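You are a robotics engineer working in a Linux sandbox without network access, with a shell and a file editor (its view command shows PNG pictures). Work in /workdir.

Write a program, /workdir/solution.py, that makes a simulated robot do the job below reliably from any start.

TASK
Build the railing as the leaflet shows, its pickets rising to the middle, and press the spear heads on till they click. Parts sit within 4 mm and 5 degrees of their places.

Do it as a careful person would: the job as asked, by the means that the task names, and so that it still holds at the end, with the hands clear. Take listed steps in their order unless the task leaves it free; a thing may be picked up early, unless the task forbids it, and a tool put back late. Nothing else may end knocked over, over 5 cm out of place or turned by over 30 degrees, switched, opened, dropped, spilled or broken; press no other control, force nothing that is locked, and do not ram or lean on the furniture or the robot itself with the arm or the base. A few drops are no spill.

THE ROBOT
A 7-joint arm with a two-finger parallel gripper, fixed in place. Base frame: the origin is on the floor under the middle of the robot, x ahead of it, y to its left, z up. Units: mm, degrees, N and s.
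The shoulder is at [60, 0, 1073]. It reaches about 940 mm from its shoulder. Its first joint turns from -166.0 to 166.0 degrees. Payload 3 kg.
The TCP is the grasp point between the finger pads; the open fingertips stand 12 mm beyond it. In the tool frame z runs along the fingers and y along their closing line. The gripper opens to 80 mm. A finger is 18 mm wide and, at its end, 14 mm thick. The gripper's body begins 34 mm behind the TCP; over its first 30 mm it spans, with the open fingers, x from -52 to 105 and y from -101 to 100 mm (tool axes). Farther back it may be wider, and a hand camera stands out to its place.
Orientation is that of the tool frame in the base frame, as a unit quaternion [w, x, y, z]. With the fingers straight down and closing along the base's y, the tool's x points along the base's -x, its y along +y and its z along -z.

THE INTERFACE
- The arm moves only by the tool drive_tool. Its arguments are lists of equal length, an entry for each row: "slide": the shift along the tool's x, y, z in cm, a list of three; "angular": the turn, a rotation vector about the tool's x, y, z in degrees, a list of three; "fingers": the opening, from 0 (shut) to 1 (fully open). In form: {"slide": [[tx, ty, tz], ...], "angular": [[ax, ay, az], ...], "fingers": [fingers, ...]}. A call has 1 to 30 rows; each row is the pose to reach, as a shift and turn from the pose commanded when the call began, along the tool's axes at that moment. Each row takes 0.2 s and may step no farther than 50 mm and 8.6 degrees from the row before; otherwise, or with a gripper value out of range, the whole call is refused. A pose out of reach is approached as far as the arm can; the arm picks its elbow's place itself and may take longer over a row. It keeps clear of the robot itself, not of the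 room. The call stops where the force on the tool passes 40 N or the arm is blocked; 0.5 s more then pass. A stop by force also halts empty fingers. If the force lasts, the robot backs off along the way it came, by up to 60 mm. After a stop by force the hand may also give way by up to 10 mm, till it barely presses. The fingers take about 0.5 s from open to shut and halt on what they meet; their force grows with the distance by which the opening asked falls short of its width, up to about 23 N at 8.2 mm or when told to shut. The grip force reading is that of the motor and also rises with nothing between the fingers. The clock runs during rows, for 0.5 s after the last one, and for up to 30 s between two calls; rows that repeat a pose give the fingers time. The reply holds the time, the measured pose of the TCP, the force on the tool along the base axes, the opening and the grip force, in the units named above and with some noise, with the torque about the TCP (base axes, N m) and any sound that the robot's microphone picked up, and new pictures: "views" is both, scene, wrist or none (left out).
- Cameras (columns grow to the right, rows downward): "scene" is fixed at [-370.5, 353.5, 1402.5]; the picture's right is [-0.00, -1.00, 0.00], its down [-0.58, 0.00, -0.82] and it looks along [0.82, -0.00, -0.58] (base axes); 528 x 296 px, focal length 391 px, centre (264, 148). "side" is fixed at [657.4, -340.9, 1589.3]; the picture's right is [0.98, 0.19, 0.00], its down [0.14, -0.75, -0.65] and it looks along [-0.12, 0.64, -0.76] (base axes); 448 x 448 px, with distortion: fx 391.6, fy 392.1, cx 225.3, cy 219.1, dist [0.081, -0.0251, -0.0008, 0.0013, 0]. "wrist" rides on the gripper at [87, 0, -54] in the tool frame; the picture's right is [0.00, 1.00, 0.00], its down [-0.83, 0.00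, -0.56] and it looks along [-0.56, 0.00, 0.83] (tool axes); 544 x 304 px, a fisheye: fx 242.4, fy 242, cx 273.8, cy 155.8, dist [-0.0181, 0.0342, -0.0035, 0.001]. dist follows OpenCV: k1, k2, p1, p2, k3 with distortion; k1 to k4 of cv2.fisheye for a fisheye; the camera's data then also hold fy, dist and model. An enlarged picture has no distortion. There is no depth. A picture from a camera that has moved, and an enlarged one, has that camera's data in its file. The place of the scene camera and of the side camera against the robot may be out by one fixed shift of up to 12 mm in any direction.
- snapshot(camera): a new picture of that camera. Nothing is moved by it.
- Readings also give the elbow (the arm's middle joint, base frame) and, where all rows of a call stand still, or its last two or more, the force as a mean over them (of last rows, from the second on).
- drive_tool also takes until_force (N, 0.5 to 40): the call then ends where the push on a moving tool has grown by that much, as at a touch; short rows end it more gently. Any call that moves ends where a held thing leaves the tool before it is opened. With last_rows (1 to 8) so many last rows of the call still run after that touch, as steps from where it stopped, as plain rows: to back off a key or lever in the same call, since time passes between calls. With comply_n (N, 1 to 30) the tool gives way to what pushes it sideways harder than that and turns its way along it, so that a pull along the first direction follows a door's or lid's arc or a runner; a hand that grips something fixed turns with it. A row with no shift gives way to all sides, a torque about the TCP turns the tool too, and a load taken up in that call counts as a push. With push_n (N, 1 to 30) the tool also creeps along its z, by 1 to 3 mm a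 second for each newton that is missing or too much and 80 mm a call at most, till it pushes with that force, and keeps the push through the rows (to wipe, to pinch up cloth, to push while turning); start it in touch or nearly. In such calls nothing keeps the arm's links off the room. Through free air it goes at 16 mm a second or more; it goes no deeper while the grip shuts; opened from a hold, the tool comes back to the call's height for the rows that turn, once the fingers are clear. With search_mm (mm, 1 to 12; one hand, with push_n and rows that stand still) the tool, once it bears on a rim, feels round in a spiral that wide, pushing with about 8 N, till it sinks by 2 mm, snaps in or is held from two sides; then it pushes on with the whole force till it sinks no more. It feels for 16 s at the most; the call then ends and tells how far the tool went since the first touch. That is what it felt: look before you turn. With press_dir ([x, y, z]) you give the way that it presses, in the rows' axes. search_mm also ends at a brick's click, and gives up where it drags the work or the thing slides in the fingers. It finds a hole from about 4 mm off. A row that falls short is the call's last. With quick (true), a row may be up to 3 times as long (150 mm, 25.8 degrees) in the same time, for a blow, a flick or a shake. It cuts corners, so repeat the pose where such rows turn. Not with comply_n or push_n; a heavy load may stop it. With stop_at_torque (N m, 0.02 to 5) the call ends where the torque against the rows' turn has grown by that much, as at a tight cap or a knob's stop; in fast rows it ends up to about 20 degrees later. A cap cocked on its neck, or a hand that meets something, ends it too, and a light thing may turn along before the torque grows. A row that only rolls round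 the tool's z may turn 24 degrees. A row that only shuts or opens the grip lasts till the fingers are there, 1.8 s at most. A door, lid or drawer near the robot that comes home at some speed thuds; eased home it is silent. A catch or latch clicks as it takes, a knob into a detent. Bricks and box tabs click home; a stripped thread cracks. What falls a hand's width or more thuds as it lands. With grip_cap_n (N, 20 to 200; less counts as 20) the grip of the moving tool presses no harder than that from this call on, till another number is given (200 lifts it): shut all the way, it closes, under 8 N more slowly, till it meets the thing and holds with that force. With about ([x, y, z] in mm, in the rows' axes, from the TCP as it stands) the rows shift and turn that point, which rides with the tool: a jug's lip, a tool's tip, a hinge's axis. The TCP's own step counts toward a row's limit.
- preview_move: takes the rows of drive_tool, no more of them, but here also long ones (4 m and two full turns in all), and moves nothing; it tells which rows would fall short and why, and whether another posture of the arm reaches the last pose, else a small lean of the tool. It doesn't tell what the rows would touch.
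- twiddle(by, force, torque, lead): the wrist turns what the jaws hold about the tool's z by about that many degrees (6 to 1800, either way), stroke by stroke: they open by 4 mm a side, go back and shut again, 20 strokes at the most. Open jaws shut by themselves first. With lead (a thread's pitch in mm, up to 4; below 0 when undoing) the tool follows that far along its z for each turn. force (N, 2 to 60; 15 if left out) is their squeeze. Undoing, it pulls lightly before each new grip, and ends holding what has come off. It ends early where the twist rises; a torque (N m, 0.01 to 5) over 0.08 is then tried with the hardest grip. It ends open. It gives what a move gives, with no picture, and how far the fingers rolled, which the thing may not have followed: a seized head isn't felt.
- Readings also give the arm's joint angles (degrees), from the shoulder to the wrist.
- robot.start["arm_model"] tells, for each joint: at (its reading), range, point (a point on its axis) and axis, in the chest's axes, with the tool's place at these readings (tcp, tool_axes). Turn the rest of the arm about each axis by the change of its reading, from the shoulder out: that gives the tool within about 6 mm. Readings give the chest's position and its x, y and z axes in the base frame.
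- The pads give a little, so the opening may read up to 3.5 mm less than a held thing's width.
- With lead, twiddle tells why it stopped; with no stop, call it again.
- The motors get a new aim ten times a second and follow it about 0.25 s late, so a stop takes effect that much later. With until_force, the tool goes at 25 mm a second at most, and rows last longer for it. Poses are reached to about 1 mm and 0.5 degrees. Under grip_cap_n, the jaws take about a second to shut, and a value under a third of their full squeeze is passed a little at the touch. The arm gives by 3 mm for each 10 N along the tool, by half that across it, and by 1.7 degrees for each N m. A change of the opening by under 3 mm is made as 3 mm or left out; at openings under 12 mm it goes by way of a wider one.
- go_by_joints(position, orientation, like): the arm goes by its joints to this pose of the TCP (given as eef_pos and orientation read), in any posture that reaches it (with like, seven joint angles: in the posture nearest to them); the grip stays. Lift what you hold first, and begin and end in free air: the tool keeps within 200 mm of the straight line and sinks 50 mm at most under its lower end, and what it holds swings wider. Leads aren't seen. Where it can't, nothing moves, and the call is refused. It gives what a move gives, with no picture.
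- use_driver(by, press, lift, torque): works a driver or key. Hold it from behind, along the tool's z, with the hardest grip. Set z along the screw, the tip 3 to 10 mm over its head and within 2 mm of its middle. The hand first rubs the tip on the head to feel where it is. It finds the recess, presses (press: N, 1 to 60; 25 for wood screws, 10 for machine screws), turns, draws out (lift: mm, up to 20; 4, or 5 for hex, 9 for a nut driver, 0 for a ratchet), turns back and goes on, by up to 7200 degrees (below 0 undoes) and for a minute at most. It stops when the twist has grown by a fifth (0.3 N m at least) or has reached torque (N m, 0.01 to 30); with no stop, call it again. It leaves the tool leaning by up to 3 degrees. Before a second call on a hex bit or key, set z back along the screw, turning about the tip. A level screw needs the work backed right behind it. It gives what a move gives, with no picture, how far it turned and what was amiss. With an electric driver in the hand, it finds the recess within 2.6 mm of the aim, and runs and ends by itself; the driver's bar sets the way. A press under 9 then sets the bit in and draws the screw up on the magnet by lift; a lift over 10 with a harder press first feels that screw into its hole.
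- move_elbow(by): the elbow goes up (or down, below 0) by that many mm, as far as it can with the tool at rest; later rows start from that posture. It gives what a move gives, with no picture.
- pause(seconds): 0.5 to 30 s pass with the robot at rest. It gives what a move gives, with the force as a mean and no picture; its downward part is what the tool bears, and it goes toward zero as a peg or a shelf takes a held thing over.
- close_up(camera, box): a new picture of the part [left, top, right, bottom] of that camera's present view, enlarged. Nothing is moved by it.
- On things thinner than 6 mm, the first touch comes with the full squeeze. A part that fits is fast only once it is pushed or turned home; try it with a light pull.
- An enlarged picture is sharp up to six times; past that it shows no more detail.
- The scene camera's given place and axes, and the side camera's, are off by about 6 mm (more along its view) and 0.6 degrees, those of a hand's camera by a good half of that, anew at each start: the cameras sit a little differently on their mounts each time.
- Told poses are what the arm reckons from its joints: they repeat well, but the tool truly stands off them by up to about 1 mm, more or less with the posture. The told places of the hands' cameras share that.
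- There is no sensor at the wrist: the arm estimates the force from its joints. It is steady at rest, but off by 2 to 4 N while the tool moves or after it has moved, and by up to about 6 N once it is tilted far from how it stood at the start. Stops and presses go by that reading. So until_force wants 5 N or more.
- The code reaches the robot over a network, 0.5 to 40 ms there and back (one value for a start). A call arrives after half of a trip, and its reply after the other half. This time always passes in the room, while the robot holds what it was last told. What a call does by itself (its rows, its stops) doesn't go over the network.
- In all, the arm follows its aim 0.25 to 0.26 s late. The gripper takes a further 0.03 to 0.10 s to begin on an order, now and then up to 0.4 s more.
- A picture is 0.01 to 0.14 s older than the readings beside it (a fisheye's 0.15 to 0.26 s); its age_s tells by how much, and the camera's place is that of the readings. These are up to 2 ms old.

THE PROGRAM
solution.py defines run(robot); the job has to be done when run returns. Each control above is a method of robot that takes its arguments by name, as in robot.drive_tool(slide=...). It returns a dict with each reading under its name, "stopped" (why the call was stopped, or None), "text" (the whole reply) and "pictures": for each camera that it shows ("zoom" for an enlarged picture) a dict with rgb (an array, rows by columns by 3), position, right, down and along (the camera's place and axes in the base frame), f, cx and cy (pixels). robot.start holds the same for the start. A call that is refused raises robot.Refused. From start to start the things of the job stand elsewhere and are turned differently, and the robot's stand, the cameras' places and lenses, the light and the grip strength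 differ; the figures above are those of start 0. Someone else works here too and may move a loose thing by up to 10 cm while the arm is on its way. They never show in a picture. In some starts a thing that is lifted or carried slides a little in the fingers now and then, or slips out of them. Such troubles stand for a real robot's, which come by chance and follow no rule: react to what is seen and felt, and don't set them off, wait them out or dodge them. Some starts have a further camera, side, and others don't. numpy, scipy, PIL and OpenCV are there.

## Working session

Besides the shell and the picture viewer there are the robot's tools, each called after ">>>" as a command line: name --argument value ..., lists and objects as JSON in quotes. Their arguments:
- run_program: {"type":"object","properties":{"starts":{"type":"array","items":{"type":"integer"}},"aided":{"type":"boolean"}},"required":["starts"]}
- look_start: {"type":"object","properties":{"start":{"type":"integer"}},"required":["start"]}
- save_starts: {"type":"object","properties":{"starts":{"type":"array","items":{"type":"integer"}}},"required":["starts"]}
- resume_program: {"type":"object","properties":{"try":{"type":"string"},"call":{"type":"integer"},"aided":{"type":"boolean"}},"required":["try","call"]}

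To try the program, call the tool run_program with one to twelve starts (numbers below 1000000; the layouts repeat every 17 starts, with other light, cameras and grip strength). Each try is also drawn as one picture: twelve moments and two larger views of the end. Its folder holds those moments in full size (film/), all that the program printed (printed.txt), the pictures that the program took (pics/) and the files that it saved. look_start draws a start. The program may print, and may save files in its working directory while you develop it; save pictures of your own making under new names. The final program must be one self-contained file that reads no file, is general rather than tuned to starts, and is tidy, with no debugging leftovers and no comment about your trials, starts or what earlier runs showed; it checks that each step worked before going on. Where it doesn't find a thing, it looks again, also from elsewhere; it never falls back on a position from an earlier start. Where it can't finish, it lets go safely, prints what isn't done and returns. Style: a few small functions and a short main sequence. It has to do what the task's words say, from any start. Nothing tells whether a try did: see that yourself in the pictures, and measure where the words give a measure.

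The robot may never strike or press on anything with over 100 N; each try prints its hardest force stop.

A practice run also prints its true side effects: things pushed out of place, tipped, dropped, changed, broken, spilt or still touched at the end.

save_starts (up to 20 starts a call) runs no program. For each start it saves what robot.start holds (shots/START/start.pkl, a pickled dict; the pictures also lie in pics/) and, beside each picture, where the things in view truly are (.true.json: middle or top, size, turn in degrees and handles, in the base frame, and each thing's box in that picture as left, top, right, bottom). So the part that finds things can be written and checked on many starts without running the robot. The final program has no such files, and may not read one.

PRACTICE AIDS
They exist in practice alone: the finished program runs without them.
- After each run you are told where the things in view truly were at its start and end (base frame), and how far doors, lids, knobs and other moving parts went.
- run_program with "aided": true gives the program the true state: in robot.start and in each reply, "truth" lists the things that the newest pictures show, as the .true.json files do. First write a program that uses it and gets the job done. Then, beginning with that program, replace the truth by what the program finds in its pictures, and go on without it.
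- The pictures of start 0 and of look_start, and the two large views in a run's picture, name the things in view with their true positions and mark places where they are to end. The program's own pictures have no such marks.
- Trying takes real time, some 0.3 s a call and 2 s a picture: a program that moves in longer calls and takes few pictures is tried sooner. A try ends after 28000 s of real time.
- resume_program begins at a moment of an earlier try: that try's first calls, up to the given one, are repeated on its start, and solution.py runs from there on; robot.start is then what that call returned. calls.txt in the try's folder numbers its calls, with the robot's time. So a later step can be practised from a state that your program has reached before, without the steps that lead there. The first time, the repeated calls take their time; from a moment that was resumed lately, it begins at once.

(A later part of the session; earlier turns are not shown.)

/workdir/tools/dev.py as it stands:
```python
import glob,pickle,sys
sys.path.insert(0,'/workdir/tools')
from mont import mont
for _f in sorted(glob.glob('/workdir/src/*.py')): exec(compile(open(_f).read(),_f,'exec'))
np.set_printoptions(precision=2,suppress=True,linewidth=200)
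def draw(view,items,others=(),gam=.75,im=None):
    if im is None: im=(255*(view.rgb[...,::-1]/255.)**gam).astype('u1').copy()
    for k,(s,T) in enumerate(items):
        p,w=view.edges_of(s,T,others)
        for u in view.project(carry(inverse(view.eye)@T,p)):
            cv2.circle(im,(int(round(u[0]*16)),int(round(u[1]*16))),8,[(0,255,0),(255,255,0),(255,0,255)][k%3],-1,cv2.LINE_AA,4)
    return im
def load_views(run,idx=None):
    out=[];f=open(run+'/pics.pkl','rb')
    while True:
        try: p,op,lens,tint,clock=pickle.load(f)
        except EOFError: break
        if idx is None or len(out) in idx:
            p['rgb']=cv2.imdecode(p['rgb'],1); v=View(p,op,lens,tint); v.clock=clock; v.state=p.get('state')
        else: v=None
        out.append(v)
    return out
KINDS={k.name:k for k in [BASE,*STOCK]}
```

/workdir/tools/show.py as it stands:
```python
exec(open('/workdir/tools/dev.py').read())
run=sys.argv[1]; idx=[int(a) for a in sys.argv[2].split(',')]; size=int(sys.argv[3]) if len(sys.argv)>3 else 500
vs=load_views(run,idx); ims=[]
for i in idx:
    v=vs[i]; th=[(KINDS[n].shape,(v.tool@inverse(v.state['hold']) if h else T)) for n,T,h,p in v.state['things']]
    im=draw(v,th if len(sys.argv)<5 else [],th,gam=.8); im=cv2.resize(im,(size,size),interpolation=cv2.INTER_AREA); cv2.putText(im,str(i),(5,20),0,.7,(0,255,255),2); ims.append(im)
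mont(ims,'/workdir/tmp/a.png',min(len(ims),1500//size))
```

>>> run_program --starts '[62,63,64,65,66,67,69,70,71,72,73,74]' --aided true

```text
start 62: the program ran to its end; ended at 1524 s after 703 calls; force stops 0; side effects: none; picture: runs/017_start62/film.png
truly, at the start (base frame, mm): bottom rail middle [558.0, 582.0, 759.0], turned -137.0 degrees; short picket middle [315.0, 710.0, 830.0], turned -58.0 degrees; medium picket middle [383.0, 603.0, 840.0], turned -58.0 degrees; long picket middle [293.0, 745.0, 850.0], turned -58.0 degrees; medium picket middle [338.0, 674.0, 840.0], turned -58.0 degrees; short picket middle [360.0, 639.0, 830.0], turned -58.0 degrees; cast collar middle [188.0, 626.0, 765.0], turned -72.0 degrees; cast collar middle [277.0, 546.0, 765.0], turned 16.0 degrees; cast collar middle [433.0, 744.0, 765.0], turned 77.0 degrees; channel rail middle [467.0, 374.0, 759.0], turned -47.0 degrees; flat rail middle [426.0, 336.0, 756.0], turned -47.0 degrees; iron ring middle [757.0, 307.0, 774.0], turned -45.0 degrees; iron ring middle [796.0, 346.0, 774.0], turned -45.0 degrees; iron ring middle [816.0, 247.0, 774.0], turned -45.0 degrees; iron ring middle [856.0, 287.0, 774.0], turned -45.0 degrees; spear head middle [623.0, 98.0, 749.0], turned 137.0 degrees
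truly, at the end (base frame, mm): bottom rail middle [558.0, 582.0, 759.0], turned -137.0 degrees; short picket middle [465.0, 494.0, 837.0], turned -140.0 degrees; medium picket middle [605.0, 626.0, 847.0], turned -137.0 degrees; long picket middle [559.0, 581.0, 857.0], turned -47.0 degrees; medium picket middle [512.0, 538.0, 847.0], turned -137.0 degrees; short picket middle [652.0, 669.0, 837.0], turned -46.0 degrees; cast collar middle [651.0, 669.0, 803.0], turned -45.0 degrees; cast collar middle [559.0, 582.0, 803.0], turned 45.0 degrees; cast collar middle [436.0, 744.0, 765.0], turned 77.0 degrees; channel rail middle [467.0, 374.0, 759.0], turned -47.0 degrees; flat rail middle [426.0, 336.0, 756.0], turned -47.0 degrees; iron ring middle [757.0, 307.0, 774.0], turned -45.0 degrees; iron ring middle [796.0, 346.0, 774.0], turned -45.0 degrees; iron ring middle [816.0, 247.0, 774.0], turned -45.0 degrees; iron ring middle [856.0, 287.0, 774.0], turned -45.0 degrees; spear head middle [623.0, 98.0, 749.0], turned 137.0 degrees
Stopped because a collar does not go into its place. Not done: collar, channel rail, ring, ring, ring, ring, flat rail, spear head, spear head, spear head, spear head, spear head.

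start 63: the program ran to its end; ended at 1385 s after 562 calls; force stops 0; side effects: none; picture: runs/017_start63/film.png
truly, at the start (base frame, mm): bottom rail middle [527.0, 486.0, 759.0], turned -45.0 degrees; short picket middle [304.0, 731.0, 830.0], turned -61.0 degrees; medium picket middle [366.0, 621.0, 840.0], turned -61.0 degrees; long picket middle [283.0, 768.0, 850.0], turned -61.0 degrees; medium picket middle [325.0, 694.0, 840.0], turned -61.0 degrees; short picket middle [345.0, 658.0, 830.0], turned -61.0 degrees; cast collar middle [604.0, 697.0, 765.0], turned -51.0 degrees; cast collar middle [185.0, 538.0, 765.0], turned 117.0 degrees; cast collar middle [162.0, 627.0, 765.0], turned 160.0 degrees; channel rail middle [460.0, 340.0, 759.0], turned -25.0 degrees; flat rail middle [435.0, 290.0, 756.0], turned -25.0 degrees; iron ring middle [671.0, 331.0, 774.0], turned -49.0 degrees; iron ring middle [713.0, 368.0, 774.0], turned -49.0 degrees; iron ring middle [726.0, 268.0, 774.0], turned -49.0 degrees; iron ring middle [768.0, 305.0, 774.0], turned -49.0 degrees; spear head middle [641.0, 52.0, 749.0], turned 171.0 degrees
truly, at the end (base frame, mm): bottom rail middle [527.0, 486.0, 759.0], turned -45.0 degrees; short picket middle [617.0, 396.0, 837.0], turned 45.0 degrees; medium picket middle [482.0, 532.0, 847.0], turned -45.0 degrees; long picket middle [526.0, 487.0, 857.0], turned -136.0 degrees; medium picket middle [572.0, 441.0, 847.0], turned -45.0 degrees; short picket middle [436.0, 578.0, 837.0], turned -45.0 degrees; cast collar middle [526.0, 487.0, 803.0], turned 133.0 degrees; cast collar middle [616.0, 396.0, 803.0], turned 45.0 degrees; cast collar middle [436.0, 577.0, 803.0], turned 133.0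 degrees; channel rail middle [526.0, 486.0, 833.0], turned 135.0 degrees; flat rail middle [435.0, 290.0, 756.0], turned -25.0 degrees; iron ring middle [593.0, 419.0, 859.0], turned -45.0 degrees; iron ring middle [697.0, 450.0, 752.0], turned -38.0 degrees; iron ring middle [457.0, 556.0, 859.0], turned 135.0 degrees; iron ring middle [503.0, 510.0, 859.0], turned -45.0 degrees; spear head middle [641.0, 52.0, 749.0], turned 171.0 degrees
Stopped because no ring is in sight and within reach. Not done: ring, flat rail, spear head, spear head, spear head, spear head, spear head.

start 64: the program ran to its end; ended at 1462 s after 570 calls; force stops 0; side effects: none; picture: runs/017_start64/film.png
truly, at the start (base frame, mm): bottom rail middle [531.0, 533.0, 759.0], turned -119.0 degrees; short picket middle [351.0, 757.0, 830.0], turned -77.0 degrees; medium picket middle [380.0, 634.0, 840.0], turned -77.0 degrees; long picket middle [342.0, 798.0, 850.0], turned -77.0 degrees; medium picket middle [361.0, 716.0, 840.0], turned -77.0 degrees; short picket middle [370.0, 675.0, 830.0], turned -77.0 degrees; cast collar middle [229.0, 658.0, 765.0], turned 131.0 degrees; cast collar middle [179.0, 712.0, 765.0], turned 97.0 degrees; cast collar middle [149.0, 483.0, 765.0], turned 141.0 degrees; channel rail middle [342.0, 328.0, 759.0], turned -44.0 degrees; flat rail middle [303.0, 288.0, 756.0], turned -44.0 degrees; iron ring middle [618.0, 181.0, 774.0], turned -45.0 degrees; iron ring middle [658.0, 221.0, 774.0], turned -45.0 degrees; iron ring middle [678.0, 122.0, 774.0], turned -45.0 degrees; iron ring middle [717.0, 162.0, 774.0], turned -45.0 degrees; spear head middle [540.0, 190.0, 749.0], turned 52.0 degrees
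truly, at the end (base frame, mm): bottom rail middle [531.0, 533.0, 759.0], turned -119.0 degrees; short picket middle [468.0, 421.0, 837.0], turned -119.0 degrees; medium picket middle [562.0, 589.0, 847.0], turned -119.0 degrees; long picket middle [531.0, 533.0, 857.0], turned -119.0 degrees; medium picket middle [500.0, 477.0, 847.0], turned -119.0 degrees; short picket middle [594.0, 644.0, 837.0], turned -118.0 degrees; cast collar middle [594.0, 645.0, 803.0], turned 61.0 degrees; cast collar middle [531.0, 532.0, 803.0], turned 60.0 degrees; cast collar middle [468.0, 421.0, 803.0], turned -29.0 degrees; channel rail middle [532.0, 533.0, 833.0], turned 61.0 degrees; flat rail middle [531.0, 532.0, 887.0], turned -119.0 degrees; iron ring middle [485.0, 450.0, 859.0], turned -119.0 degrees; iron ring middle [579.0, 617.0, 859.0], turned 61.0 degrees; iron ring middle [547.0, 560.0, 859.0], turned -120.0 degrees; iron ring middle [517.0, 505.0, 859.0], turned -119.0 degrees; spear head middle [594.0, 644.0, 931.0], turned -30.0 degrees

start 65: the program ran to its end; ended at 1481 s after 602 calls; force stops 0; side effects: none; picture: runs/017_start65/film.png
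truly, at the start (base frame, mm): bottom rail middle [436.0, 618.0, 759.0], turned 41.0 degrees; short picket middle [101.0, 638.0, 830.0], turned -58.0 degrees; medium picket middle [168.0, 531.0, 840.0], turned -58.0 degrees; long picket middle [79.0, 674.0, 850.0], turned -58.0 degrees; medium picket middle [124.0, 603.0, 840.0], turned -58.0 degrees; short picket middle [146.0, 567.0, 830.0], turned -58.0 degrees; cast collar middle [242.0, 740.0, 765.0], turned 111.0 degrees; cast collar middle [5.0, 554.0, 765.0], turned 55.0 degrees; cast collar middle [246.0, 815.0, 765.0], turned -141.0 degrees; channel rail middle [334.0, 413.0, 759.0], turned -37.0 degrees; flat rail middle [300.0, 369.0, 756.0], turned -37.0 degrees; iron ring middle [546.0, 249.0, 774.0], turned -62.0 degrees; iron ring middle [596.0, 275.0, 774.0], turned -62.0 degrees; iron ring middle [586.0, 175.0, 774.0], turned -62.0 degrees; iron ring middle [635.0, 201.0, 774.0], turned -62.0 degrees; spear head middle [544.0, 550.0, 749.0], turned -1.0 degrees
truly, at the end (base frame, mm): bottom rail middle [436.0, 618.0, 759.0], turned 41.0 degrees; short picket middle [340.0, 534.0, 837.0], turned -140.0 degrees; medium picket middle [388.0, 576.0, 847.0], turned -139.0 degrees; long picket middle [436.0, 618.0, 857.0], turned -139.0 degrees; medium picket middle [484.0, 660.0, 847.0], turned -139.0 degrees; short picket middle [533.0, 702.0, 837.0], turned -141.0 degrees; cast collar middle [437.0, 617.0, 803.0], turned 131.0 degrees; cast collar middle [533.0, 703.0, 803.0], turned -142.0 degrees; cast collar middle [340.0, 534.0, 803.0], turned 130.0 degrees; channel rail middle [436.0, 618.0, 833.0], turned 41.0 degrees; flat rail middle [437.0, 618.0, 887.0], turned -139.0 degrees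; iron ring middle [364.0, 554.0, 859.0], turned -139.0 degrees; iron ring middle [412.0, 596.0, 859.0], turned -139.0 degrees; iron ring middle [461.0, 640.0, 859.0], turned 41.0 degrees; iron ring middle [509.0, 682.0, 859.0], turned 41.0 degrees; spear head middle [436.0, 618.0, 971.0], turned -49.0 degrees

start 66: the program ran to its end; ended at 1452 s after 577 calls; force stops 0; side effects: none; picture: runs/017_start66/film.png
truly, at the start (base frame, mm): bottom rail middle [640.0, 0.0, 759.0], turned -90.0 degrees; short picket middle [663.0, 385.0, 830.0], turned -95.0 degrees; medium picket middle [652.0, 259.0, 840.0], turned -95.0 degrees; long picket middle [667.0, 426.0, 850.0], turned -95.0 degrees; medium picket middle [660.0, 343.0, 840.0], turned -95.0 degrees; short picket middle [656.0, 301.0, 830.0], turned -95.0 degrees; cast collar middle [780.0, 15.0, 765.0], turned 172.0 degrees; cast collar middle [487.0, 329.0, 765.0], turned -14.0 degrees; cast collar middle [878.0, 335.0, 765.0], turned -67.0 degrees; channel rail middle [476.0, 55.0, 759.0], turned -91.0 degrees; flat rail middle [420.0, 55.0, 756.0], turned -91.0 degrees; iron ring middle [686.0, -265.0, 774.0], turned -101.0 degrees; iron ring middle [741.0, -276.0, 774.0], turned -101.0 degrees; iron ring middle [670.0, -347.0, 774.0], turned -101.0 degrees; iron ring middle [725.0, -358.0, 774.0], turned -101.0 degrees; spear head middle [558.0, -318.0, 749.0], turned 36.0 degrees
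truly, at the end (base frame, mm): bottom rail middle [640.0, 0.0, 759.0], turned -90.0 degrees; short picket middle [640.0, -128.0, 837.0], turned 2.0 degrees; medium picket middle [640.0, 64.0, 847.0], turned -90.0 degrees; long picket middle [640.0, 0.0, 857.0], turned -90.0 degrees; medium picket middle [640.0, -64.0, 847.0], turned -90.0 degrees; short picket middle [640.0, 128.0, 837.0], turned -90.0 degrees; cast collar middle [640.0, -128.0, 803.0], turned 5.0 degrees; cast collar middle [640.0, 128.0, 803.0], turned -90.0 degrees; cast collar middle [640.0, 0.0, 803.0], turned 90.0 degrees; channel rail middle [640.0, 0.0, 833.0], turned 90.0 degrees; flat rail middle [641.0, 1.0, 887.0], turned -90.0 degrees; iron ring middle [640.0, 96.0, 859.0], turned -90.0 degrees; iron ring middle [640.0, -33.0, 859.0], turned 90.0 degrees; iron ring middle [641.0, -95.0, 859.0], turned -90.0 degrees; iron ring middle [641.0, 31.0, 859.0], turned 90.0 degrees; spear head middle [640.0, -128.0, 931.0], turned -90.0 degrees

start 67: the program ran to its end; ended at 1418 s after 603 calls; force stops 0; side effects: none; picture: runs/017_start67/film.png
truly, at the start (base frame, mm): bottom rail middle [649.0, 69.0, 759.0], turned -104.0 degrees; short picket middle [715.0, 413.0, 830.0], turned -71.0 degrees; medium picket middle [756.0, 294.0, 840.0], turned -71.0 degrees; long picket middle [702.0, 453.0, 850.0], turned -71.0 degrees; medium picket middle [729.0, 373.0, 840.0], turned -71.0 degrees; short picket middle [743.0, 334.0, 830.0], turned -71.0 degrees; cast collar middle [456.0, 299.0, 765.0], turned 133.0 degrees; cast collar middle [583.0, 393.0, 765.0], turned 15.0 degrees; cast collar middle [732.0, 573.0, 765.0], turned -94.0 degrees; channel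 rail middle [496.0, 84.0, 759.0], turned -86.0 degrees; flat rail middle [440.0, 80.0, 756.0], turned -86.0 degrees; iron ring middle [663.0, -251.0, 774.0], turned -95.0 degrees; iron ring middle [719.0, -256.0, 774.0], turned -95.0 degrees; iron ring middle [655.0, -334.0, 774.0], turned -95.0 degrees; iron ring middle [711.0, -339.0, 774.0], turned -95.0 degrees; spear head middle [457.0, -205.0, 749.0], turned -110.0 degrees
truly, at the end (base frame, mm): bottom rail middle [649.0, 69.0, 759.0], turned -104.0 degrees; short picket middle [618.0, -55.0, 837.0], turned -104.0 degrees; medium picket middle [665.0, 132.0, 847.0], turned -14.0 degrees; long picket middle [649.0, 70.0, 857.0], turned -14.0 degrees; medium picket middle [634.0, 7.0, 847.0], turned -14.0 degrees; short picket middle [680.0, 194.0, 837.0], turned -104.0 degrees; cast collar middle [649.0, 70.0, 803.0], turned 73.0 degrees; cast collar middle [681.0, 194.0, 803.0], turned -104.0 degrees; cast collar middle [618.0, -54.0, 803.0], turned -15.0 degrees; channel rail middle [649.0, 70.0, 833.0], turned 76.0 degrees; flat rail middle [649.0, 70.0, 887.0], turned -104.0 degrees; iron ring middle [656.0, 101.0, 859.0], turned 75.0 degrees; iron ring middle [641.0, 37.0, 859.0], turned 75.0 degrees; iron ring middle [672.0, 161.0, 859.0], turned 76.0 degrees; iron ring middle [625.0, -24.0, 859.0], turned -103.0 degrees; spear head middle [633.0, 7.0, 951.0], turned -104.0 degrees

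start 69: the program ran to its end; ended at 1335 s after 542 calls; force stops 0; side effects: none; picture: runs/017_start69/film.png
truly, at the start (base frame, mm): bottom rail middle [536.0, 469.0, 759.0], turned -40.0 degrees; short picket middle [284.0, 752.0, 830.0], turned -36.0 degrees; medium picket middle [386.0, 678.0, 840.0], turned -36.0 degrees; long picket middle [250.0, 777.0, 850.0], turned -36.0 degrees; medium picket middle [318.0, 727.0, 840.0], turned -36.0 degrees; short picket middle [352.0, 703.0, 830.0], turned -36.0 degrees; cast collar middle [191.0, 638.0, 765.0], turned -50.0 degrees; cast collar middle [276.0, 532.0, 765.0], turned 115.0 degrees; cast collar middle [631.0, 654.0, 765.0], turned -116.0 degrees; channel rail middle [400.0, 390.0, 759.0], turned -48.0 degrees; flat rail middle [358.0, 352.0, 756.0], turned -48.0 degrees; iron ring middle [744.0, 267.0, 774.0], turned -46.0 degrees; iron ring middle [785.0, 306.0, 774.0], turned -46.0 degrees; iron ring middle [803.0, 207.0, 774.0], turned -46.0 degrees; iron ring middle [843.0, 246.0, 774.0], turned -46.0 degrees; spear head middle [732.0, 204.0, 749.0], turned 145.0 degrees
truly, at the end (base frame, mm): bottom rail middle [536.0, 469.0, 759.0], turned -40.0 degrees; short picket middle [438.0, 551.0, 837.0], turned -40.0 degrees; medium picket middle [584.0, 427.0, 847.0], turned -40.0 degrees; long picket middle [536.0, 469.0, 857.0], turned -131.0 degrees; medium picket middle [487.0, 511.0, 847.0], turned -40.0 degrees; short picket middle [633.0, 386.0, 837.0], turned -130.0 degrees; cast collar middle [633.0, 387.0, 803.0], turned -40.0 degrees; cast collar middle [536.0, 469.0, 803.0], turned 49.0 degrees; cast collar middle [438.0, 552.0, 803.0], turned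 50.0 degrees; channel rail middle [535.0, 469.0, 833.0], turned 140.0 degrees; flat rail middle [536.0, 469.0, 887.0], turned -40.0 degrees; iron ring middle [608.0, 407.0, 859.0], turned -40.0 degrees; iron ring middle [463.0, 531.0, 859.0], turned -40.0 degrees; iron ring middle [560.0, 449.0, 859.0], turned -41.0 degrees; iron ring middle [511.0, 488.0, 859.0], turned -42.0 degrees; spear head middle [633.0, 386.0, 931.0], turned -130.0 degrees

start 70: the program ran to its end; ended at 1617 s after 662 calls; force stops 0; side effects: none; picture: runs/017_start70/film.png
truly, at the start (base frame, mm): bottom rail middle [544.0, 551.0, 759.0], turned 45.0 degrees; short picket middle [256.0, 716.0, 830.0], turned -53.0 degrees; medium picket middle [332.0, 616.0, 840.0], turned -53.0 degrees; long picket middle [231.0, 750.0, 850.0], turned -53.0 degrees; medium picket middle [281.0, 683.0, 840.0], turned -53.0 degrees; short picket middle [307.0, 649.0, 830.0], turned -53.0 degrees; cast collar middle [384.0, 745.0, 765.0], turned 14.0 degrees; cast collar middle [174.0, 589.0, 765.0], turned -109.0 degrees; cast collar middle [137.0, 852.0, 765.0], turned 158.0 degrees; channel rail middle [401.0, 404.0, 759.0], turned -41.0 degrees; flat rail middle [364.0, 362.0, 756.0], turned -41.0 degrees; iron ring middle [720.0, 289.0, 774.0], turned -48.0 degrees; iron ring middle [761.0, 326.0, 774.0], turned -48.0 degrees; iron ring middle [775.0, 226.0, 774.0], turned -48.0 degrees; iron ring middle [817.0, 263.0, 774.0], turned -48.0 degrees; spear head middle [618.0, 168.0, 749.0], turned 136.0 degrees
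truly, at the end (base frame, mm): bottom rail middle [544.0, 551.0, 759.0], turned 45.0 degrees; short picket middle [453.0, 460.0, 837.0], turned -134.0 degrees; medium picket middle [589.0, 596.0, 847.0], turned -135.0 degrees; long picket middle [544.0, 550.0, 857.0], turned 133.0 degrees; medium picket middle [498.0, 505.0, 847.0], turned -135.0 degrees; short picket middle [635.0, 641.0, 837.0], turned -136.0 degrees; cast collar middle [544.0, 551.0, 803.0], turned 42.0 degrees; cast collar middle [635.0, 640.0, 803.0], turned 134.0 degrees; cast collar middle [454.0, 460.0, 803.0], turned -135.0 degrees; channel rail middle [544.0, 550.0, 833.0], turned 45.0 degrees; flat rail middle [544.0, 551.0, 887.0], turned 45.0 degrees; iron ring middle [612.0, 619.0, 859.0], turned 46.0 degrees; iron ring middle [521.0, 527.0, 859.0], turned -135.0 degrees; iron ring middle [567.0, 574.0, 859.0], turned 44.0 degrees; iron ring middle [477.0, 482.0, 859.0], turned -134.0 degrees; spear head middle [634.0, 641.0, 931.0], turned -45.0 degrees

start 71: the program ran to its end; ended at 2216 s after 927 calls; force stops 0; side effects: none; picture: runs/017_start71/film.png
truly, at the start (base frame, mm): bottom rail middle [398.0, 490.0, 759.0], turned -41.0 degrees; short picket middle [185.0, 744.0, 830.0], turned -43.0 degrees; medium picket middle [278.0, 659.0, 840.0], turned -43.0 degrees; long picket middle [155.0, 772.0, 850.0], turned -43.0 degrees; medium picket middle [216.0, 716.0, 840.0], turned -43.0 degrees; short picket middle [247.0, 687.0, 830.0], turned -43.0 degrees; cast collar middle [52.0, 687.0, 765.0], turned 111.0 degrees; cast collar middle [271.0, 777.0, 765.0], turned 71.0 degrees; cast collar middle [52.0, 573.0, 765.0], turned -142.0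 degrees; channel rail middle [296.0, 428.0, 759.0], turned -43.0 degrees; flat rail middle [258.0, 387.0, 756.0], turned -43.0 degrees; iron ring middle [620.0, 276.0, 774.0], turned -38.0 degrees; iron ring middle [655.0, 320.0, 774.0], turned -38.0 degrees; iron ring middle [686.0, 224.0, 774.0], turned -38.0 degrees; iron ring middle [721.0, 268.0, 774.0], turned -38.0 degrees; spear head middle [571.0, 540.0, 749.0], turned 146.0 degrees
truly, at the end (base frame, mm): bottom rail middle [398.0, 490.0, 759.0], turned -41.0 degrees; short picket middle [494.0, 406.0, 837.0], turned -132.0 degrees; medium picket middle [349.0, 533.0, 847.0], turned -41.0 degrees; long picket middle [398.0, 490.0, 857.0], turned 139.0 degrees; medium picket middle [446.0, 449.0, 847.0], turned -41.0 degrees; short picket middle [301.0, 575.0, 837.0], turned -132.0 degrees; cast collar middle [302.0, 575.0, 803.0], turned 46.0 degrees; cast collar middle [494.0, 406.0, 803.0], turned -134.0 degrees; cast collar middle [397.0, 490.0, 803.0], turned 139.0 degrees; channel rail middle [398.0, 491.0, 833.0], turned -41.0 degrees; flat rail middle [398.0, 490.0, 887.0], turned -41.0 degrees; iron ring middle [375.0, 511.0, 859.0], turned 139.0 degrees; iron ring middle [470.0, 429.0, 859.0], turned -41.0 degrees; iron ring middle [327.0, 553.0, 859.0], turned 138.0 degrees; iron ring middle [422.0, 469.0, 859.0], turned -41.0 degrees; spear head middle [301.0, 575.0, 931.0], turned 138.0 degrees

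start 72: the simulator could not run this start; take another

start 73: the program ran to its end; ended at 1651 s after 767 calls; force stops 0; side effects: none; picture: runs/017_start73/film.png
truly, at the start (base frame, mm): bottom rail middle [534.0, 480.0, 759.0], turned 150.0 degrees; short picket middle [292.0, 726.0, 830.0], turned -45.0 degrees; medium picket middle [381.0, 637.0, 840.0], turned -45.0 degrees; long picket middle [262.0, 756.0, 850.0], turned -45.0 degrees; medium picket middle [322.0, 696.0, 840.0], turned -45.0 degrees; short picket middle [351.0, 667.0, 830.0], turned -45.0 degrees; cast collar middle [250.0, 446.0, 765.0], turned 2.0 degrees; cast collar middle [267.0, 604.0, 765.0], turned -79.0 degrees; cast collar middle [583.0, 723.0, 765.0], turned -163.0 degrees; channel rail middle [458.0, 344.0, 759.0], turned -42.0 degrees; flat rail middle [421.0, 302.0, 756.0], turned -42.0 degrees; iron ring middle [763.0, 262.0, 774.0], turned -78.0 degrees; iron ring middle [818.0, 274.0, 774.0], turned -78.0 degrees; iron ring middle [781.0, 180.0, 774.0], turned -78.0 degrees; iron ring middle [836.0, 192.0, 774.0], turned -78.0 degrees; spear head middle [590.0, 171.0, 749.0], turned 121.0 degrees
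truly, at the end (base frame, mm): bottom rail middle [534.0, 480.0, 759.0], turned 150.0 degrees; short picket middle [423.0, 543.0, 837.0], turned -30.0 degrees; medium picket middle [590.0, 449.0, 847.0], turned -30.0 degrees; long picket middle [534.0, 480.0, 857.0], turned -122.0 degrees; medium picket middle [479.0, 512.0, 847.0], turned -29.0 degrees; short picket middle [646.0, 417.0, 837.0], turned -120.0 degrees; cast collar middle [250.0, 446.0, 765.0], turned 2.0 degrees; cast collar middle [270.0, 603.0, 765.0], turned -70.0 degrees; cast collar middle [647.0, 417.0, 803.0], turned 60.0 degrees; channel rail middle [458.0, 344.0, 759.0], turned -42.0 degrees; flat rail middle [421.0, 302.0, 756.0], turned -42.0 degrees; iron ring middle [763.0, 262.0, 774.0], turned -78.0 degrees; iron ring middle [818.0, 274.0, 774.0], turned -78.0 degrees; iron ring middle [781.0, 180.0, 774.0], turned -78.0 degrees; iron ring middle [836.0, 192.0, 774.0], turned -78.0 degrees; spear head middle [590.0, 171.0, 749.0], turned 121.0 degrees
Stopped because a collar does not go into its place. Not done: collar, collar, channel rail, ring, ring, ring, ring, flat rail, spear head, spear head, spear head, spear head, spear head.

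start 74: the simulator could not run this start; take another
```

```bash
cd /workdir; for s in 62 63 73 71; do python tools/digest.py runs/017_start$s | awk '!/again|held collar/ || n++<6' | cut -c1-150 | head -48; done
```

```text
== runs/017_start62
10 call 32 things {} z 740.2 cpu 69.4
35 call 169 heard: thud collar grip 42 0.37 2
37   locate collar 0.0 [ 0.04 -0.21 -0.    0.    0.   -0.17] TRUE [ 24.5 -89.    0.4] tilt 0
38   locate collar 0.0 [ 0.38  0.26 -0.    0.    0.    0.01] TRUE [ 24.8 -88.5   0.4] tilt 0
39   locate collar 0.0 [-0.2  -0.11 -0.    0.   -0.    0.04] TRUE [ 24.3 -89.    0.4] tilt 0
40   locate collar 0.0 [-0.53 -0.13 -0.   -0.   -0.   -0.05] TRUE [ 23.9 -89.1   0.4] tilt 0
40 call 185 TROUBLE a collar is not where it was
49 call 214 things {} z 739.94 cpu 190.67
52 call 235 heard: thud collar grip 26 0.18 2
57 call 258 again   lower collar low 60.38 rise 144.0
58 call 264 again   lower collar low 60.38 rise 144.0
59 call 270 again   lower collar low 60.35 rise 144.0
60 call 276 again   lower collar low 60.36 rise 144.0
61 call 282 again   lower collar low 60.37 rise 144.0
62 call 288 again   lower collar low 60.37 rise 144.0
63 call 299 TROUBLE a collar does not go into its place
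63 call 299 PUT BACK
72 call 335 things {} z 739.75 cpu 227.3
82 call 396 TROUBLE a collar does not go into its place
82 call 396 PUT BACK
91 call 432 things {} z 739.86 cpu 251.41
101 call 496 TROUBLE a collar does not go into its place
101 call 496 PUT BACK
110 call 532 things {} z 739.94 cpu 279.48
120 call 595 TROUBLE a collar does not go into its place
120 call 595 PUT BACK
129 call 631 things {} z 739.9 cpu 305.6
139 call 693 TROUBLE a collar does not go into its place
139 call 693 PUT BACK
139 call 703 end 1524.3 315.87
== runs/017_start63
10 call 32 things {} z 739.27 cpu 57.39
10 transfer collar grip 45 1.27 0.42 tops 65 65 halt [291.34 510.53 764.27]
11 transfer collar grip 49 1.43 0.97 tops 65 65 halt [273.66 492.85 764.27]
48 call 252 heard: thud collar grip 28 0.21 1
51   locate channel rail 0.51 [-1.74  0.49  0.1  -0.    0.01 -0.07] TRUE [ 0.9  1.2 -0.5] tilt 0
57   held ring 0.94 [-1.62 -0.03  2.38  0.01 -0.   -0.01] TRUE [1.  0.6 2.1] tilt 90
65   held ring 0.93 [-1.47 -0.24  2.94  0.06 -0.   -0.05] TRUE [1.8 0.1 2. ] tilt 89
69   held ring 0.86 [-0.48  0.05  3.09 -0.02 -0.    0.01] TRUE [1.6 0.  1.6] tilt 90
70 call 374 heard: thud ring grip 0 0.57 0.59
72   sits ring 0.43 [-0.38  0.01 -0.62  1.35 -1.28 -0.  ] TRUE [ 2.7 -0.2 -0.7] tilt 90
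72   sits ring 0.09 [ 0.29 -0.34 -0.4  -0.05 -0.3  -0.11] TRUE [-42.4  45.6  -1.1] tilt 90
73   sits ring 0.04 [-0.81  0.32  0.65  0.16  0.41 -0.01] TRUE [-39.6  45.3  -0.1] tilt 90
74   sits ring 0.0 [ 0.26 -0.59  1.75 -0.37 -0.29 -0.02] TRUE [-40.7  48.   -1.4] tilt 90
74 call 385 TROUBLE a ring does not sit in its place
83 call 413 things {} z 739.93 cpu 246.91
85   held ring 0.78 [-3.1   0.03  1.13 -0.    0.   -0.  ] TRUE [-0.  -0.7  0.6] tilt 89
86 call 435 heard: thud ring grip 11 0.95 1.9
87   sits ring 0.0 [ 0.  0. -0.  0.  0.  0.] TRUE [-42.5  47.4  -0.9] tilt 90
88   sits ring 0.1 [ 0.07 -0.07 -1.1   0.22 -0.34  0.12] TRUE [-42.8  45.3  -0.9] tilt 90
89   sits ring 0.04 [-0.83  0.08  0.4   0.32 -0.71 -0.02] TRUE [-41.2  46.8  -0.8] tilt 90
90   sits ring 0.06 [-0.46 -0.12  0.64 -0.67 -0.23  0.06] TRUE [-42.3  46.9  -1. ] tilt 90
90 call 447 TROUBLE a ring does not sit in its place
99 call 475 things {} z 739.93 cpu 270.87
99 call 475 TROUBLE no ring is in sight and within reach
108 call 503 things {} z 739.93 cpu 340.13
108 call 503 TROUBLE no ring is in sight and within reach
117 call 531 things {} z 739.93 cpu 405.4
117 call 531 TROUBLE no ring is in sight and within reach
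126 call 559 things {} z 739.93 cpu 459.58
126 call 559 TROUBLE no ring is in sight and within reach
126 call 562 end 1384.6 503.48
== runs/017_start73
10 call 32 things {} z 738.38 cpu 61.64
10 transfer collar grip 50 1.66 0.93 tops 65 65 halt [138.92 634.9  763.38]
29 call 143 again   lower medium picket low 0.0 rise 26
43 call 222 again   lower collar low 102.78 rise 184.0
44 call 228 again   lower collar low 102.75 rise 184.0
45 call 234 again   lower collar low 102.69 rise 184.0
46 call 240 again   lower collar low 102.73 rise 184.0
47 call 246 again   lower collar low 102.72 rise 184.0
49 call 263 TROUBLE a collar does not go into its place
49 call 263 PUT BACK
58 call 299 things {} z 738.11 cpu 183.18
68 call 362 TROUBLE a collar does not go into its place
68 call 362 PUT BACK
77 call 398 things {} z 738.11 cpu 212.23
87 call 460 TROUBLE a collar does not go into its place
87 call 460 PUT BACK
96 call 497 things {} z 738.12 cpu 240.15
106 call 560 TROUBLE a collar does not go into its place
106 call 560 PUT BACK
115 call 596 things {} z 738.1 cpu 272.7
125 call 659 TROUBLE a collar does not go into its place
125 call 659 PUT BACK
134 call 695 things {} z 738.07 cpu 297.79
144 call 757 TROUBLE a collar does not go into its place
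144 call 757 PUT BACK
144 call 767 end 1651.4 308.26
== runs/017_start71
10 call 32 things {} z 739.01 cpu 66.03
10 transfer channel rail grip 14 1.15 1.1 tops 65 65 halt [619.39  88.22 739.01]
11   locate channel rail 0.5 [-0.24  0.1   0.06 -0.   -0.01  0.08] TRUE [ 0.3  0.7 -1. ] tilt 0
13 transfer spear head grip 30 0.96 0.92 tops 65 65 halt [798.99 126.4  747.41]
35   base 0.94 [ 2.84 -0.12  0.45 -0.   -0.   -0.39]
37   sits short picket 0.26 [ 0.08 -0.11 -0.53  0.01 -0.19 -0.13] TRUE [ 0.9 -0.4 -1.1] tilt 0
37   sits medium picket 0.3 [ 0.07  1.33 -0.09  0.53 -0.04 -0.5 ] TRUE [-0.4  0.2 -0.7] tilt 0
38   base 0.81 [-1.48 -1.34  0.29 -0.    0.    0.24]
40   base 0.86 [-1.74 -0.07 -0.11 -0.    0.    0.14]
42 call 217 again   lower collar low 61.43 rise 144.0
43 call 223 again   lower collar low 61.44 rise 144.0
44 call 229 again   lower collar low 61.45 rise 144.0
45 call 235 again   lower collar low 61.43 rise 144.0
46 call 241 again   lower collar low 61.46 rise 144.0
47 call 247 again   lower collar low 61.46 rise 144.0
48 call 258 TROUBLE a collar does not go into its place
48 call 258 PUT BACK
57 call 293 things {} z 739.15 cpu 190.91
67 call 355 TROUBLE a collar does not go into its place
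67 call 355 PUT BACK
76 call 390 things {} z 739.08 cpu 221.16
86 call 452 TROUBLE a collar does not go into its place
86 call 452 PUT BACK
95 call 487 things {} z 739.05 cpu 256.2
105 call 542 heard: thud collar grip 26 0.18 1
115 call 593 heard: thud channel rail grip 14 
119   held ring 0.92 [ 2.3  -0.03  1.31 -0.    0.    0.01] TRUE [ 1.2 -0.5  1.5] tilt 90
141   base 0.95 [-1.61 -0.81  0.2  -0.    0.    0.04]
152   locate spear head 0.52 [ 0.01 -1.04  0.16 -1.04  0.    0.02]
152 call 809 TROUBLE a spear head slipped out of the fingers
161 call 837 things {} z 739.04 cpu 373.72
165   base 0.94 [ 1.47  1.11  0.1   0.   -0.   -0.03]
165 transfer spear head grip 37 1.28 4.41 tops 65 65 halt [581.21 120.75 747.49]
166   locate spear head 0.44 [   0.85   -0.51   48.99 -177.44    0.01    3.06]
166 transfer spear head grip 36 1.29 4.42 tops 65 65 halt [598.89 108.72 747.49]
167   locate spear head 0.92 [ 0.22  0.03  6.46 -0.   -3.43  0.06]
167 transfer spear head grip 31 1.38 4.17 tops 65 65 halt [581.21 120.75 747.49]
171 call 900 REFUSED [ 26.7 -13.5  23.7 136.5  18.   11.3 -13.4] [ 82.2    3.76 -22.18 133.75  76.73  -6.88 -67.79]
176   sits short picket 0.0 [-0.  0.  0.  0. -0. -0.] TRUE [ 0.6 -0.5 -0.9] tilt 0
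176   sits long picket 0.0 [-0.  0.  0.  0. -0. -0.] TRUE [ 0.   0.4 -1. ] tilt 0
176   sits medium picket 0.0 [ 0.  0.  0.  0. -0. -0.] TRUE [ 0.8 -0.5 -1. ] tilt 0
176   sits medium picket 0.0 [ 0.  0.  0.  0. -0. -0.] TRUE [ 0.3 -0.7 -1.1] tilt 0
176   sits ring 0.0 [-0. -0.  0. -0. -0. -0.] TRUE [-1.1  0.4 -1.8] tilt 90
176   sits ring 0.0 [-0.  0. -0. -0. -0. -0.] TRUE [-1.3  0.5 -1.8] tilt 90
176   sits ring 0.0 [ 0. -0.  0. -0. -0. -0.] TRUE [ 0.2  0.4 -1.8] tilt 90
176   sits ring 0.0 [-0. -0.  0. -0. -0. -0.] TRUE [ 0.4 -1.7 -1.9] tilt 90
177   base 0.79 [ 0.8  -1.45  0.19 -0.    0.   -0.14]
```

```bash
cd /workdir; export OMP_NUM_THREADS=1 OPENBLAS_NUM_THREADS=1; awk '/pic 40 /{f=1} /pic 44 /{f=0} f' runs/017_start73/log.txt | cut -c1-250; echo;  awk '/pic 54 /{f=1} /pic 57 /{f=0} f' runs/017_start62/log.txt | cut -c1-250; rm -f tmp/a.png; python tools/show.py runs/017_start73 41,42,43
```

```text
   pic 40 f 1188.3
  locate collar 0.82 [ 0.13 -0.06 -0.01 -0.    0.01 -0.26] TRUE [-0.5 -0.8 -1.1] tilt 0
   mv 207 316.5 [266.8 603.6 855.5] err [-0.35  0.42  0.   -0.34  0.12 -0.24] F [-0.6, -0.7, -0.1] gap 35.3 0.0 q [  68   32    4  107   -3   41 -105]  mean force: [-0.59, -0.63, -0.16]
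   mv 208 319.6 [267.2 603.5 790.5] err [ 0.05  0.51  0.12 -0.34  0.12 -0.24] F [-2.3, -0.5, 0.2] gap 35.3 0.0 q [  69   39    3  106   -3   35 -105] 
   mv 209 320.9 [267.2 603.4 790.5] err [ 0.05  0.61  0.12 -0.34  0.12  0.22] F [-2.3, -1.0, 0.5] gap 21.8 24.4 q [  69   39    2  106   -3   35 -105]  mean force: [-2.17, -0.77, 0.54]
   mv 210 322.1 [267.1 603.4 810.3] err [-0.05  0.61  0.32 -0.34  0.12  0.22] F [-1.8, 0.7, -1.7] gap 21.8 24.9 q [  68   37    3  106   -3   37 -105] 
   mv 211 323.2 [267.2 603.5 855.3] err [ 0.05  0.51  0.2  -0.34  0.12  0.22] F [-1.4, 0.1, -1.5] gap 21.8 25.3 q [  68   32    4  107   -3   41 -105] 
   mv 212 324.2 [268.  604.1 916.3] err [-0.09  0.15 -0.41  0.01 -0.02  0.01] F [-2.0, -0.9, -0.5] gap 21.8 25.3 q [  67   26    5  106   -3   48 -105] 
   mv 213 325.9 [ 535.2  479.5 1057. ] err [ 0.75 -0.57  0.29 -0.19  0.03 -0.24] F [-1.5, 0.2, -1.1] gap 21.8 24.8 q [ 47  23  -2  88   1  68 -61] 
   pic 41 f 436.7
  held collar 0.7 [ 0.82  0.18 -0.05 -0.09 -0.04 -0.  ] TRUE [-0.5  0.2 -1.1] tilt 1
  base 0.93 [-0.04  0.07 -0.09 -0.    0.    0.01]
   mv 216 328.5 [ 534.4  478.6 1024.4] err [ 0.47  0.08 -0.57  0.08 -0.06 -0.23] F [-0.4, -0.4, 0.4] gap 21.8 25.1 q [ 47  24  -2  92   1  64 -61] 
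   pic 42 f 469.1
  held collar 0.73 [-0.1  -0.    0.05 -0.06  0.01 -0.  ] TRUE [-0.2  0.  -1.4] tilt 1
  base 0.95 [-0.01 -0.04 -0.06  0.    0.    0.04]
  lower collar low 102.01 rise 184.0
   mv 219 331.0 [ 535.   479.3 1017.2] err [-0.35 -0.68  0.94 -0.2   0.04  0.27] F [-1.6, 1.1, -1.0] gap 21.8 24.8 q [ 47  25  -2  92   1  64 -61] 
   mv 220 333.1 [ 534.5  479.3 1006.3] err [-0.48 -0.19 -2.16 -0.02 -0.1   0.27] F [-1.2, 0.3, 3.5] gap 21.8 24.8 q [ 47  26  -2  93   1  62 -61] 
   mv 221 334.2 [ 535.6  480.  1005.4] err [ -0.88  -1.17 -75.26  -0.2    0.04   0.27] F [-0.6, 0.7, -0.4] gap 21.1 25.4 q [ 47  26  -2  92   1  62 -61] stopped in row 2: the force on the tool changed by as much as was asked; the commanded pose now l
   mv 222 335.2 [ 533.5  477.3 1024.2] err [ 1.18  1.3  -0.06 -0.2   0.04  0.27] F [-1.4, -0.2, -1.1] gap 21.1 25.3 q [ 46  24  -2  92   1  64 -61] 
   pic 43 f 469.1
  held collar 0.75 [ 0.06 -0.08  0.77  0.02 -0.03  0.  ] TRUE [-0.5 -0.1 -1.9] tilt 0
  base 0.93 [ 0.15 -0.03 -0.12 -0.    0.    0.03]
  lower collar low 102.78 rise 184.0
   mv 225 337.7 [ 534.4  479.5 1017.4] err [-0.79 -0.1  -0.    0.28 -0.02 -0.2 ] F [-1.0, -1.1, -0.5] gap 21.1 25.4 q [ 47  25  -2  92   1  63 -61] 
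   mv 226 339.6 [ 534.5  479.1 1005.3] err [-0.38 -0.08 -1.9   0.38 -0.09 -0.2 ] F [-1.6, -0.5, 2.0] gap 21.1 24.8 q [ 46  25  -1  93   1  61 -61] 
   mv 227 340.7 [ 534.4  479.4 1005.2] err [ -0.75   0.18 -75.02   0.28  -0.02  -0.2 ] F [-0.8, -0.2, 0.7] gap 21.1 25.1 q [ 46  25  -1  93   1  61 -61] stopped in row 2: the force on the tool changed by as much as was asked; the commanded pose now l
   mv 228 341.6 [ 534.7  478.8 1023.2] err [-0.03 -0.2   0.2  -0.2  -0.09 -0.2 ] F [-1.5, 0.2, -1.1] gap 21.1 24.7 q [ 46  24  -1  92   1  64 -61] 

   pic 54 f 937.5
  locate collar 0.71 [-0.11 -0.33 -0.03  0.01  0.   -0.31] TRUE [-0.2  1.   0.4] tilt 0
   mv 243 393.6 [432.7 744.2 856.3] err [-0.25 -0.34  0.09 -0.04  0.1  -0.21] F [2.5, -0.1, 1.3] gap 34.9 0.0 q [63 59  0 64 -5 37 11]  mean force: [2.09, -0.68, 0.93]
   mv 244 397.4 [432.6 744.5 792.1] err [-0.64 -0.09 -0.43 -0.04  0.1  -0.21] F [1.5, 2.0, 2.6] gap 34.9 0.0 q [63 67  0 60 -5 34 12] 
   mv 245 399.5 [432.5 744.4 792.1] err [-0.51 -0.06 -0.47 -0.04  0.1  -0.21] F [0.9, 1.4, 2.5] gap 20.9 32.0 q [63 67  0 60 -5 34 11]  mean force: [1.05, 1.44, 2.56]
   mv 246 401.5 [432.4 744.  811.7] err [-0.01 -0.2  -0.23 -0.1   0.2  -0.2 ] F [0.6, 2.5, -1.9] gap 20.9 32.1 q [63 64  0 62 -5 34 11] 
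   mv 247 403.5 [432.1 744.  856.3] err [ 0.23  0.04 -0.08 -0.1   0.2  -0.2 ] F [1.7, 0.5, 0.2] gap 20.9 31.8 q [63 59  1 64 -5 37 11] 
   mv 248 407.0 [ 465.3  494.4 1077.7] err [ 0.03 -0.54  0.17 -0.18 -0.02 -0.18] F [1.0, 2.8, -0.4] gap 20.9 32.0 q [ 48   8   1 112  18  46 -51] 
   mv 249 408.7 [ 464.5  494.8 1018.2] err [-0.49  0.27 -0.17 -0.15 -0.02 -0.03] F [0.4, 1.3, -0.2] gap 20.9 31.3 q [ 47  12   2 116  20  38 -54] 
   pic 55 f 334.1
  held collar 0.59 [-0.2   0.11 -0.62 -0.07 -0.29  0.02] TRUE [ 0.2  0.9 -0.4] tilt 0
  base 0.87 [-0.32  0.37 -0.03 -0.    0.    0.  ]
   mv 252 414.6 [465.3 493.1 985.5] err [ 0.79 -0.5   0.04  0.09  0.29  0.  ] F [2.1, 2.1, 0.4] gap 20.9 32.2 q [ 47  15   2 117  22  34 -56] 
   pic 56 f 374.5
  held collar 0.6 [-0.08  0.02  0.04 -0.03  0.09  0.01] TRUE [ 0.4  1.5 -0.4] tilt 0
  base 0.91 [-0.03  0.06 -0.05 -0.    0.   -0.01]
  lower collar low 60.39 rise 144.0
   mv 255 420.9 [464.8 494.3 980.4] err [-0.68 -0.17 -0.59 -0.21 -0.15  0.05] F [1.6, 0.7, -0.2] gap 20.9 31.8 q [ 46  15   3 117  22  34 -56] 
   mv 256 423.8 [464.5 494.6 967.6] err [-1.37  0.14 -1.61 -0.14 -0.22 -0.05] F [0.8, -0.3, 3.5] gap 20.9 31.8 q [ 46  16   3 118  23  32 -57] 
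   mv 257 425.7 [464.4 494.2 967.5] err [-27.09   0.34 -72.61   0.08  -0.47  -0.17] F [1.4, 1.6, 1.6] gap 20.9 31.7 q [ 46  16   4 118  23  32 -58] stopped in row 2: the force on the tool changed by as much as was asked; the commanded pose now lies o
   mv 258 427.5 [464.4 494.4 985.5] err [-0.45  0.23  0.29 -0.05  0.26  0.43] F [1.5, 0.0, -0.2] gap 20.9 32.0 q [ 46  15   3 117  21  34 -55] 
```

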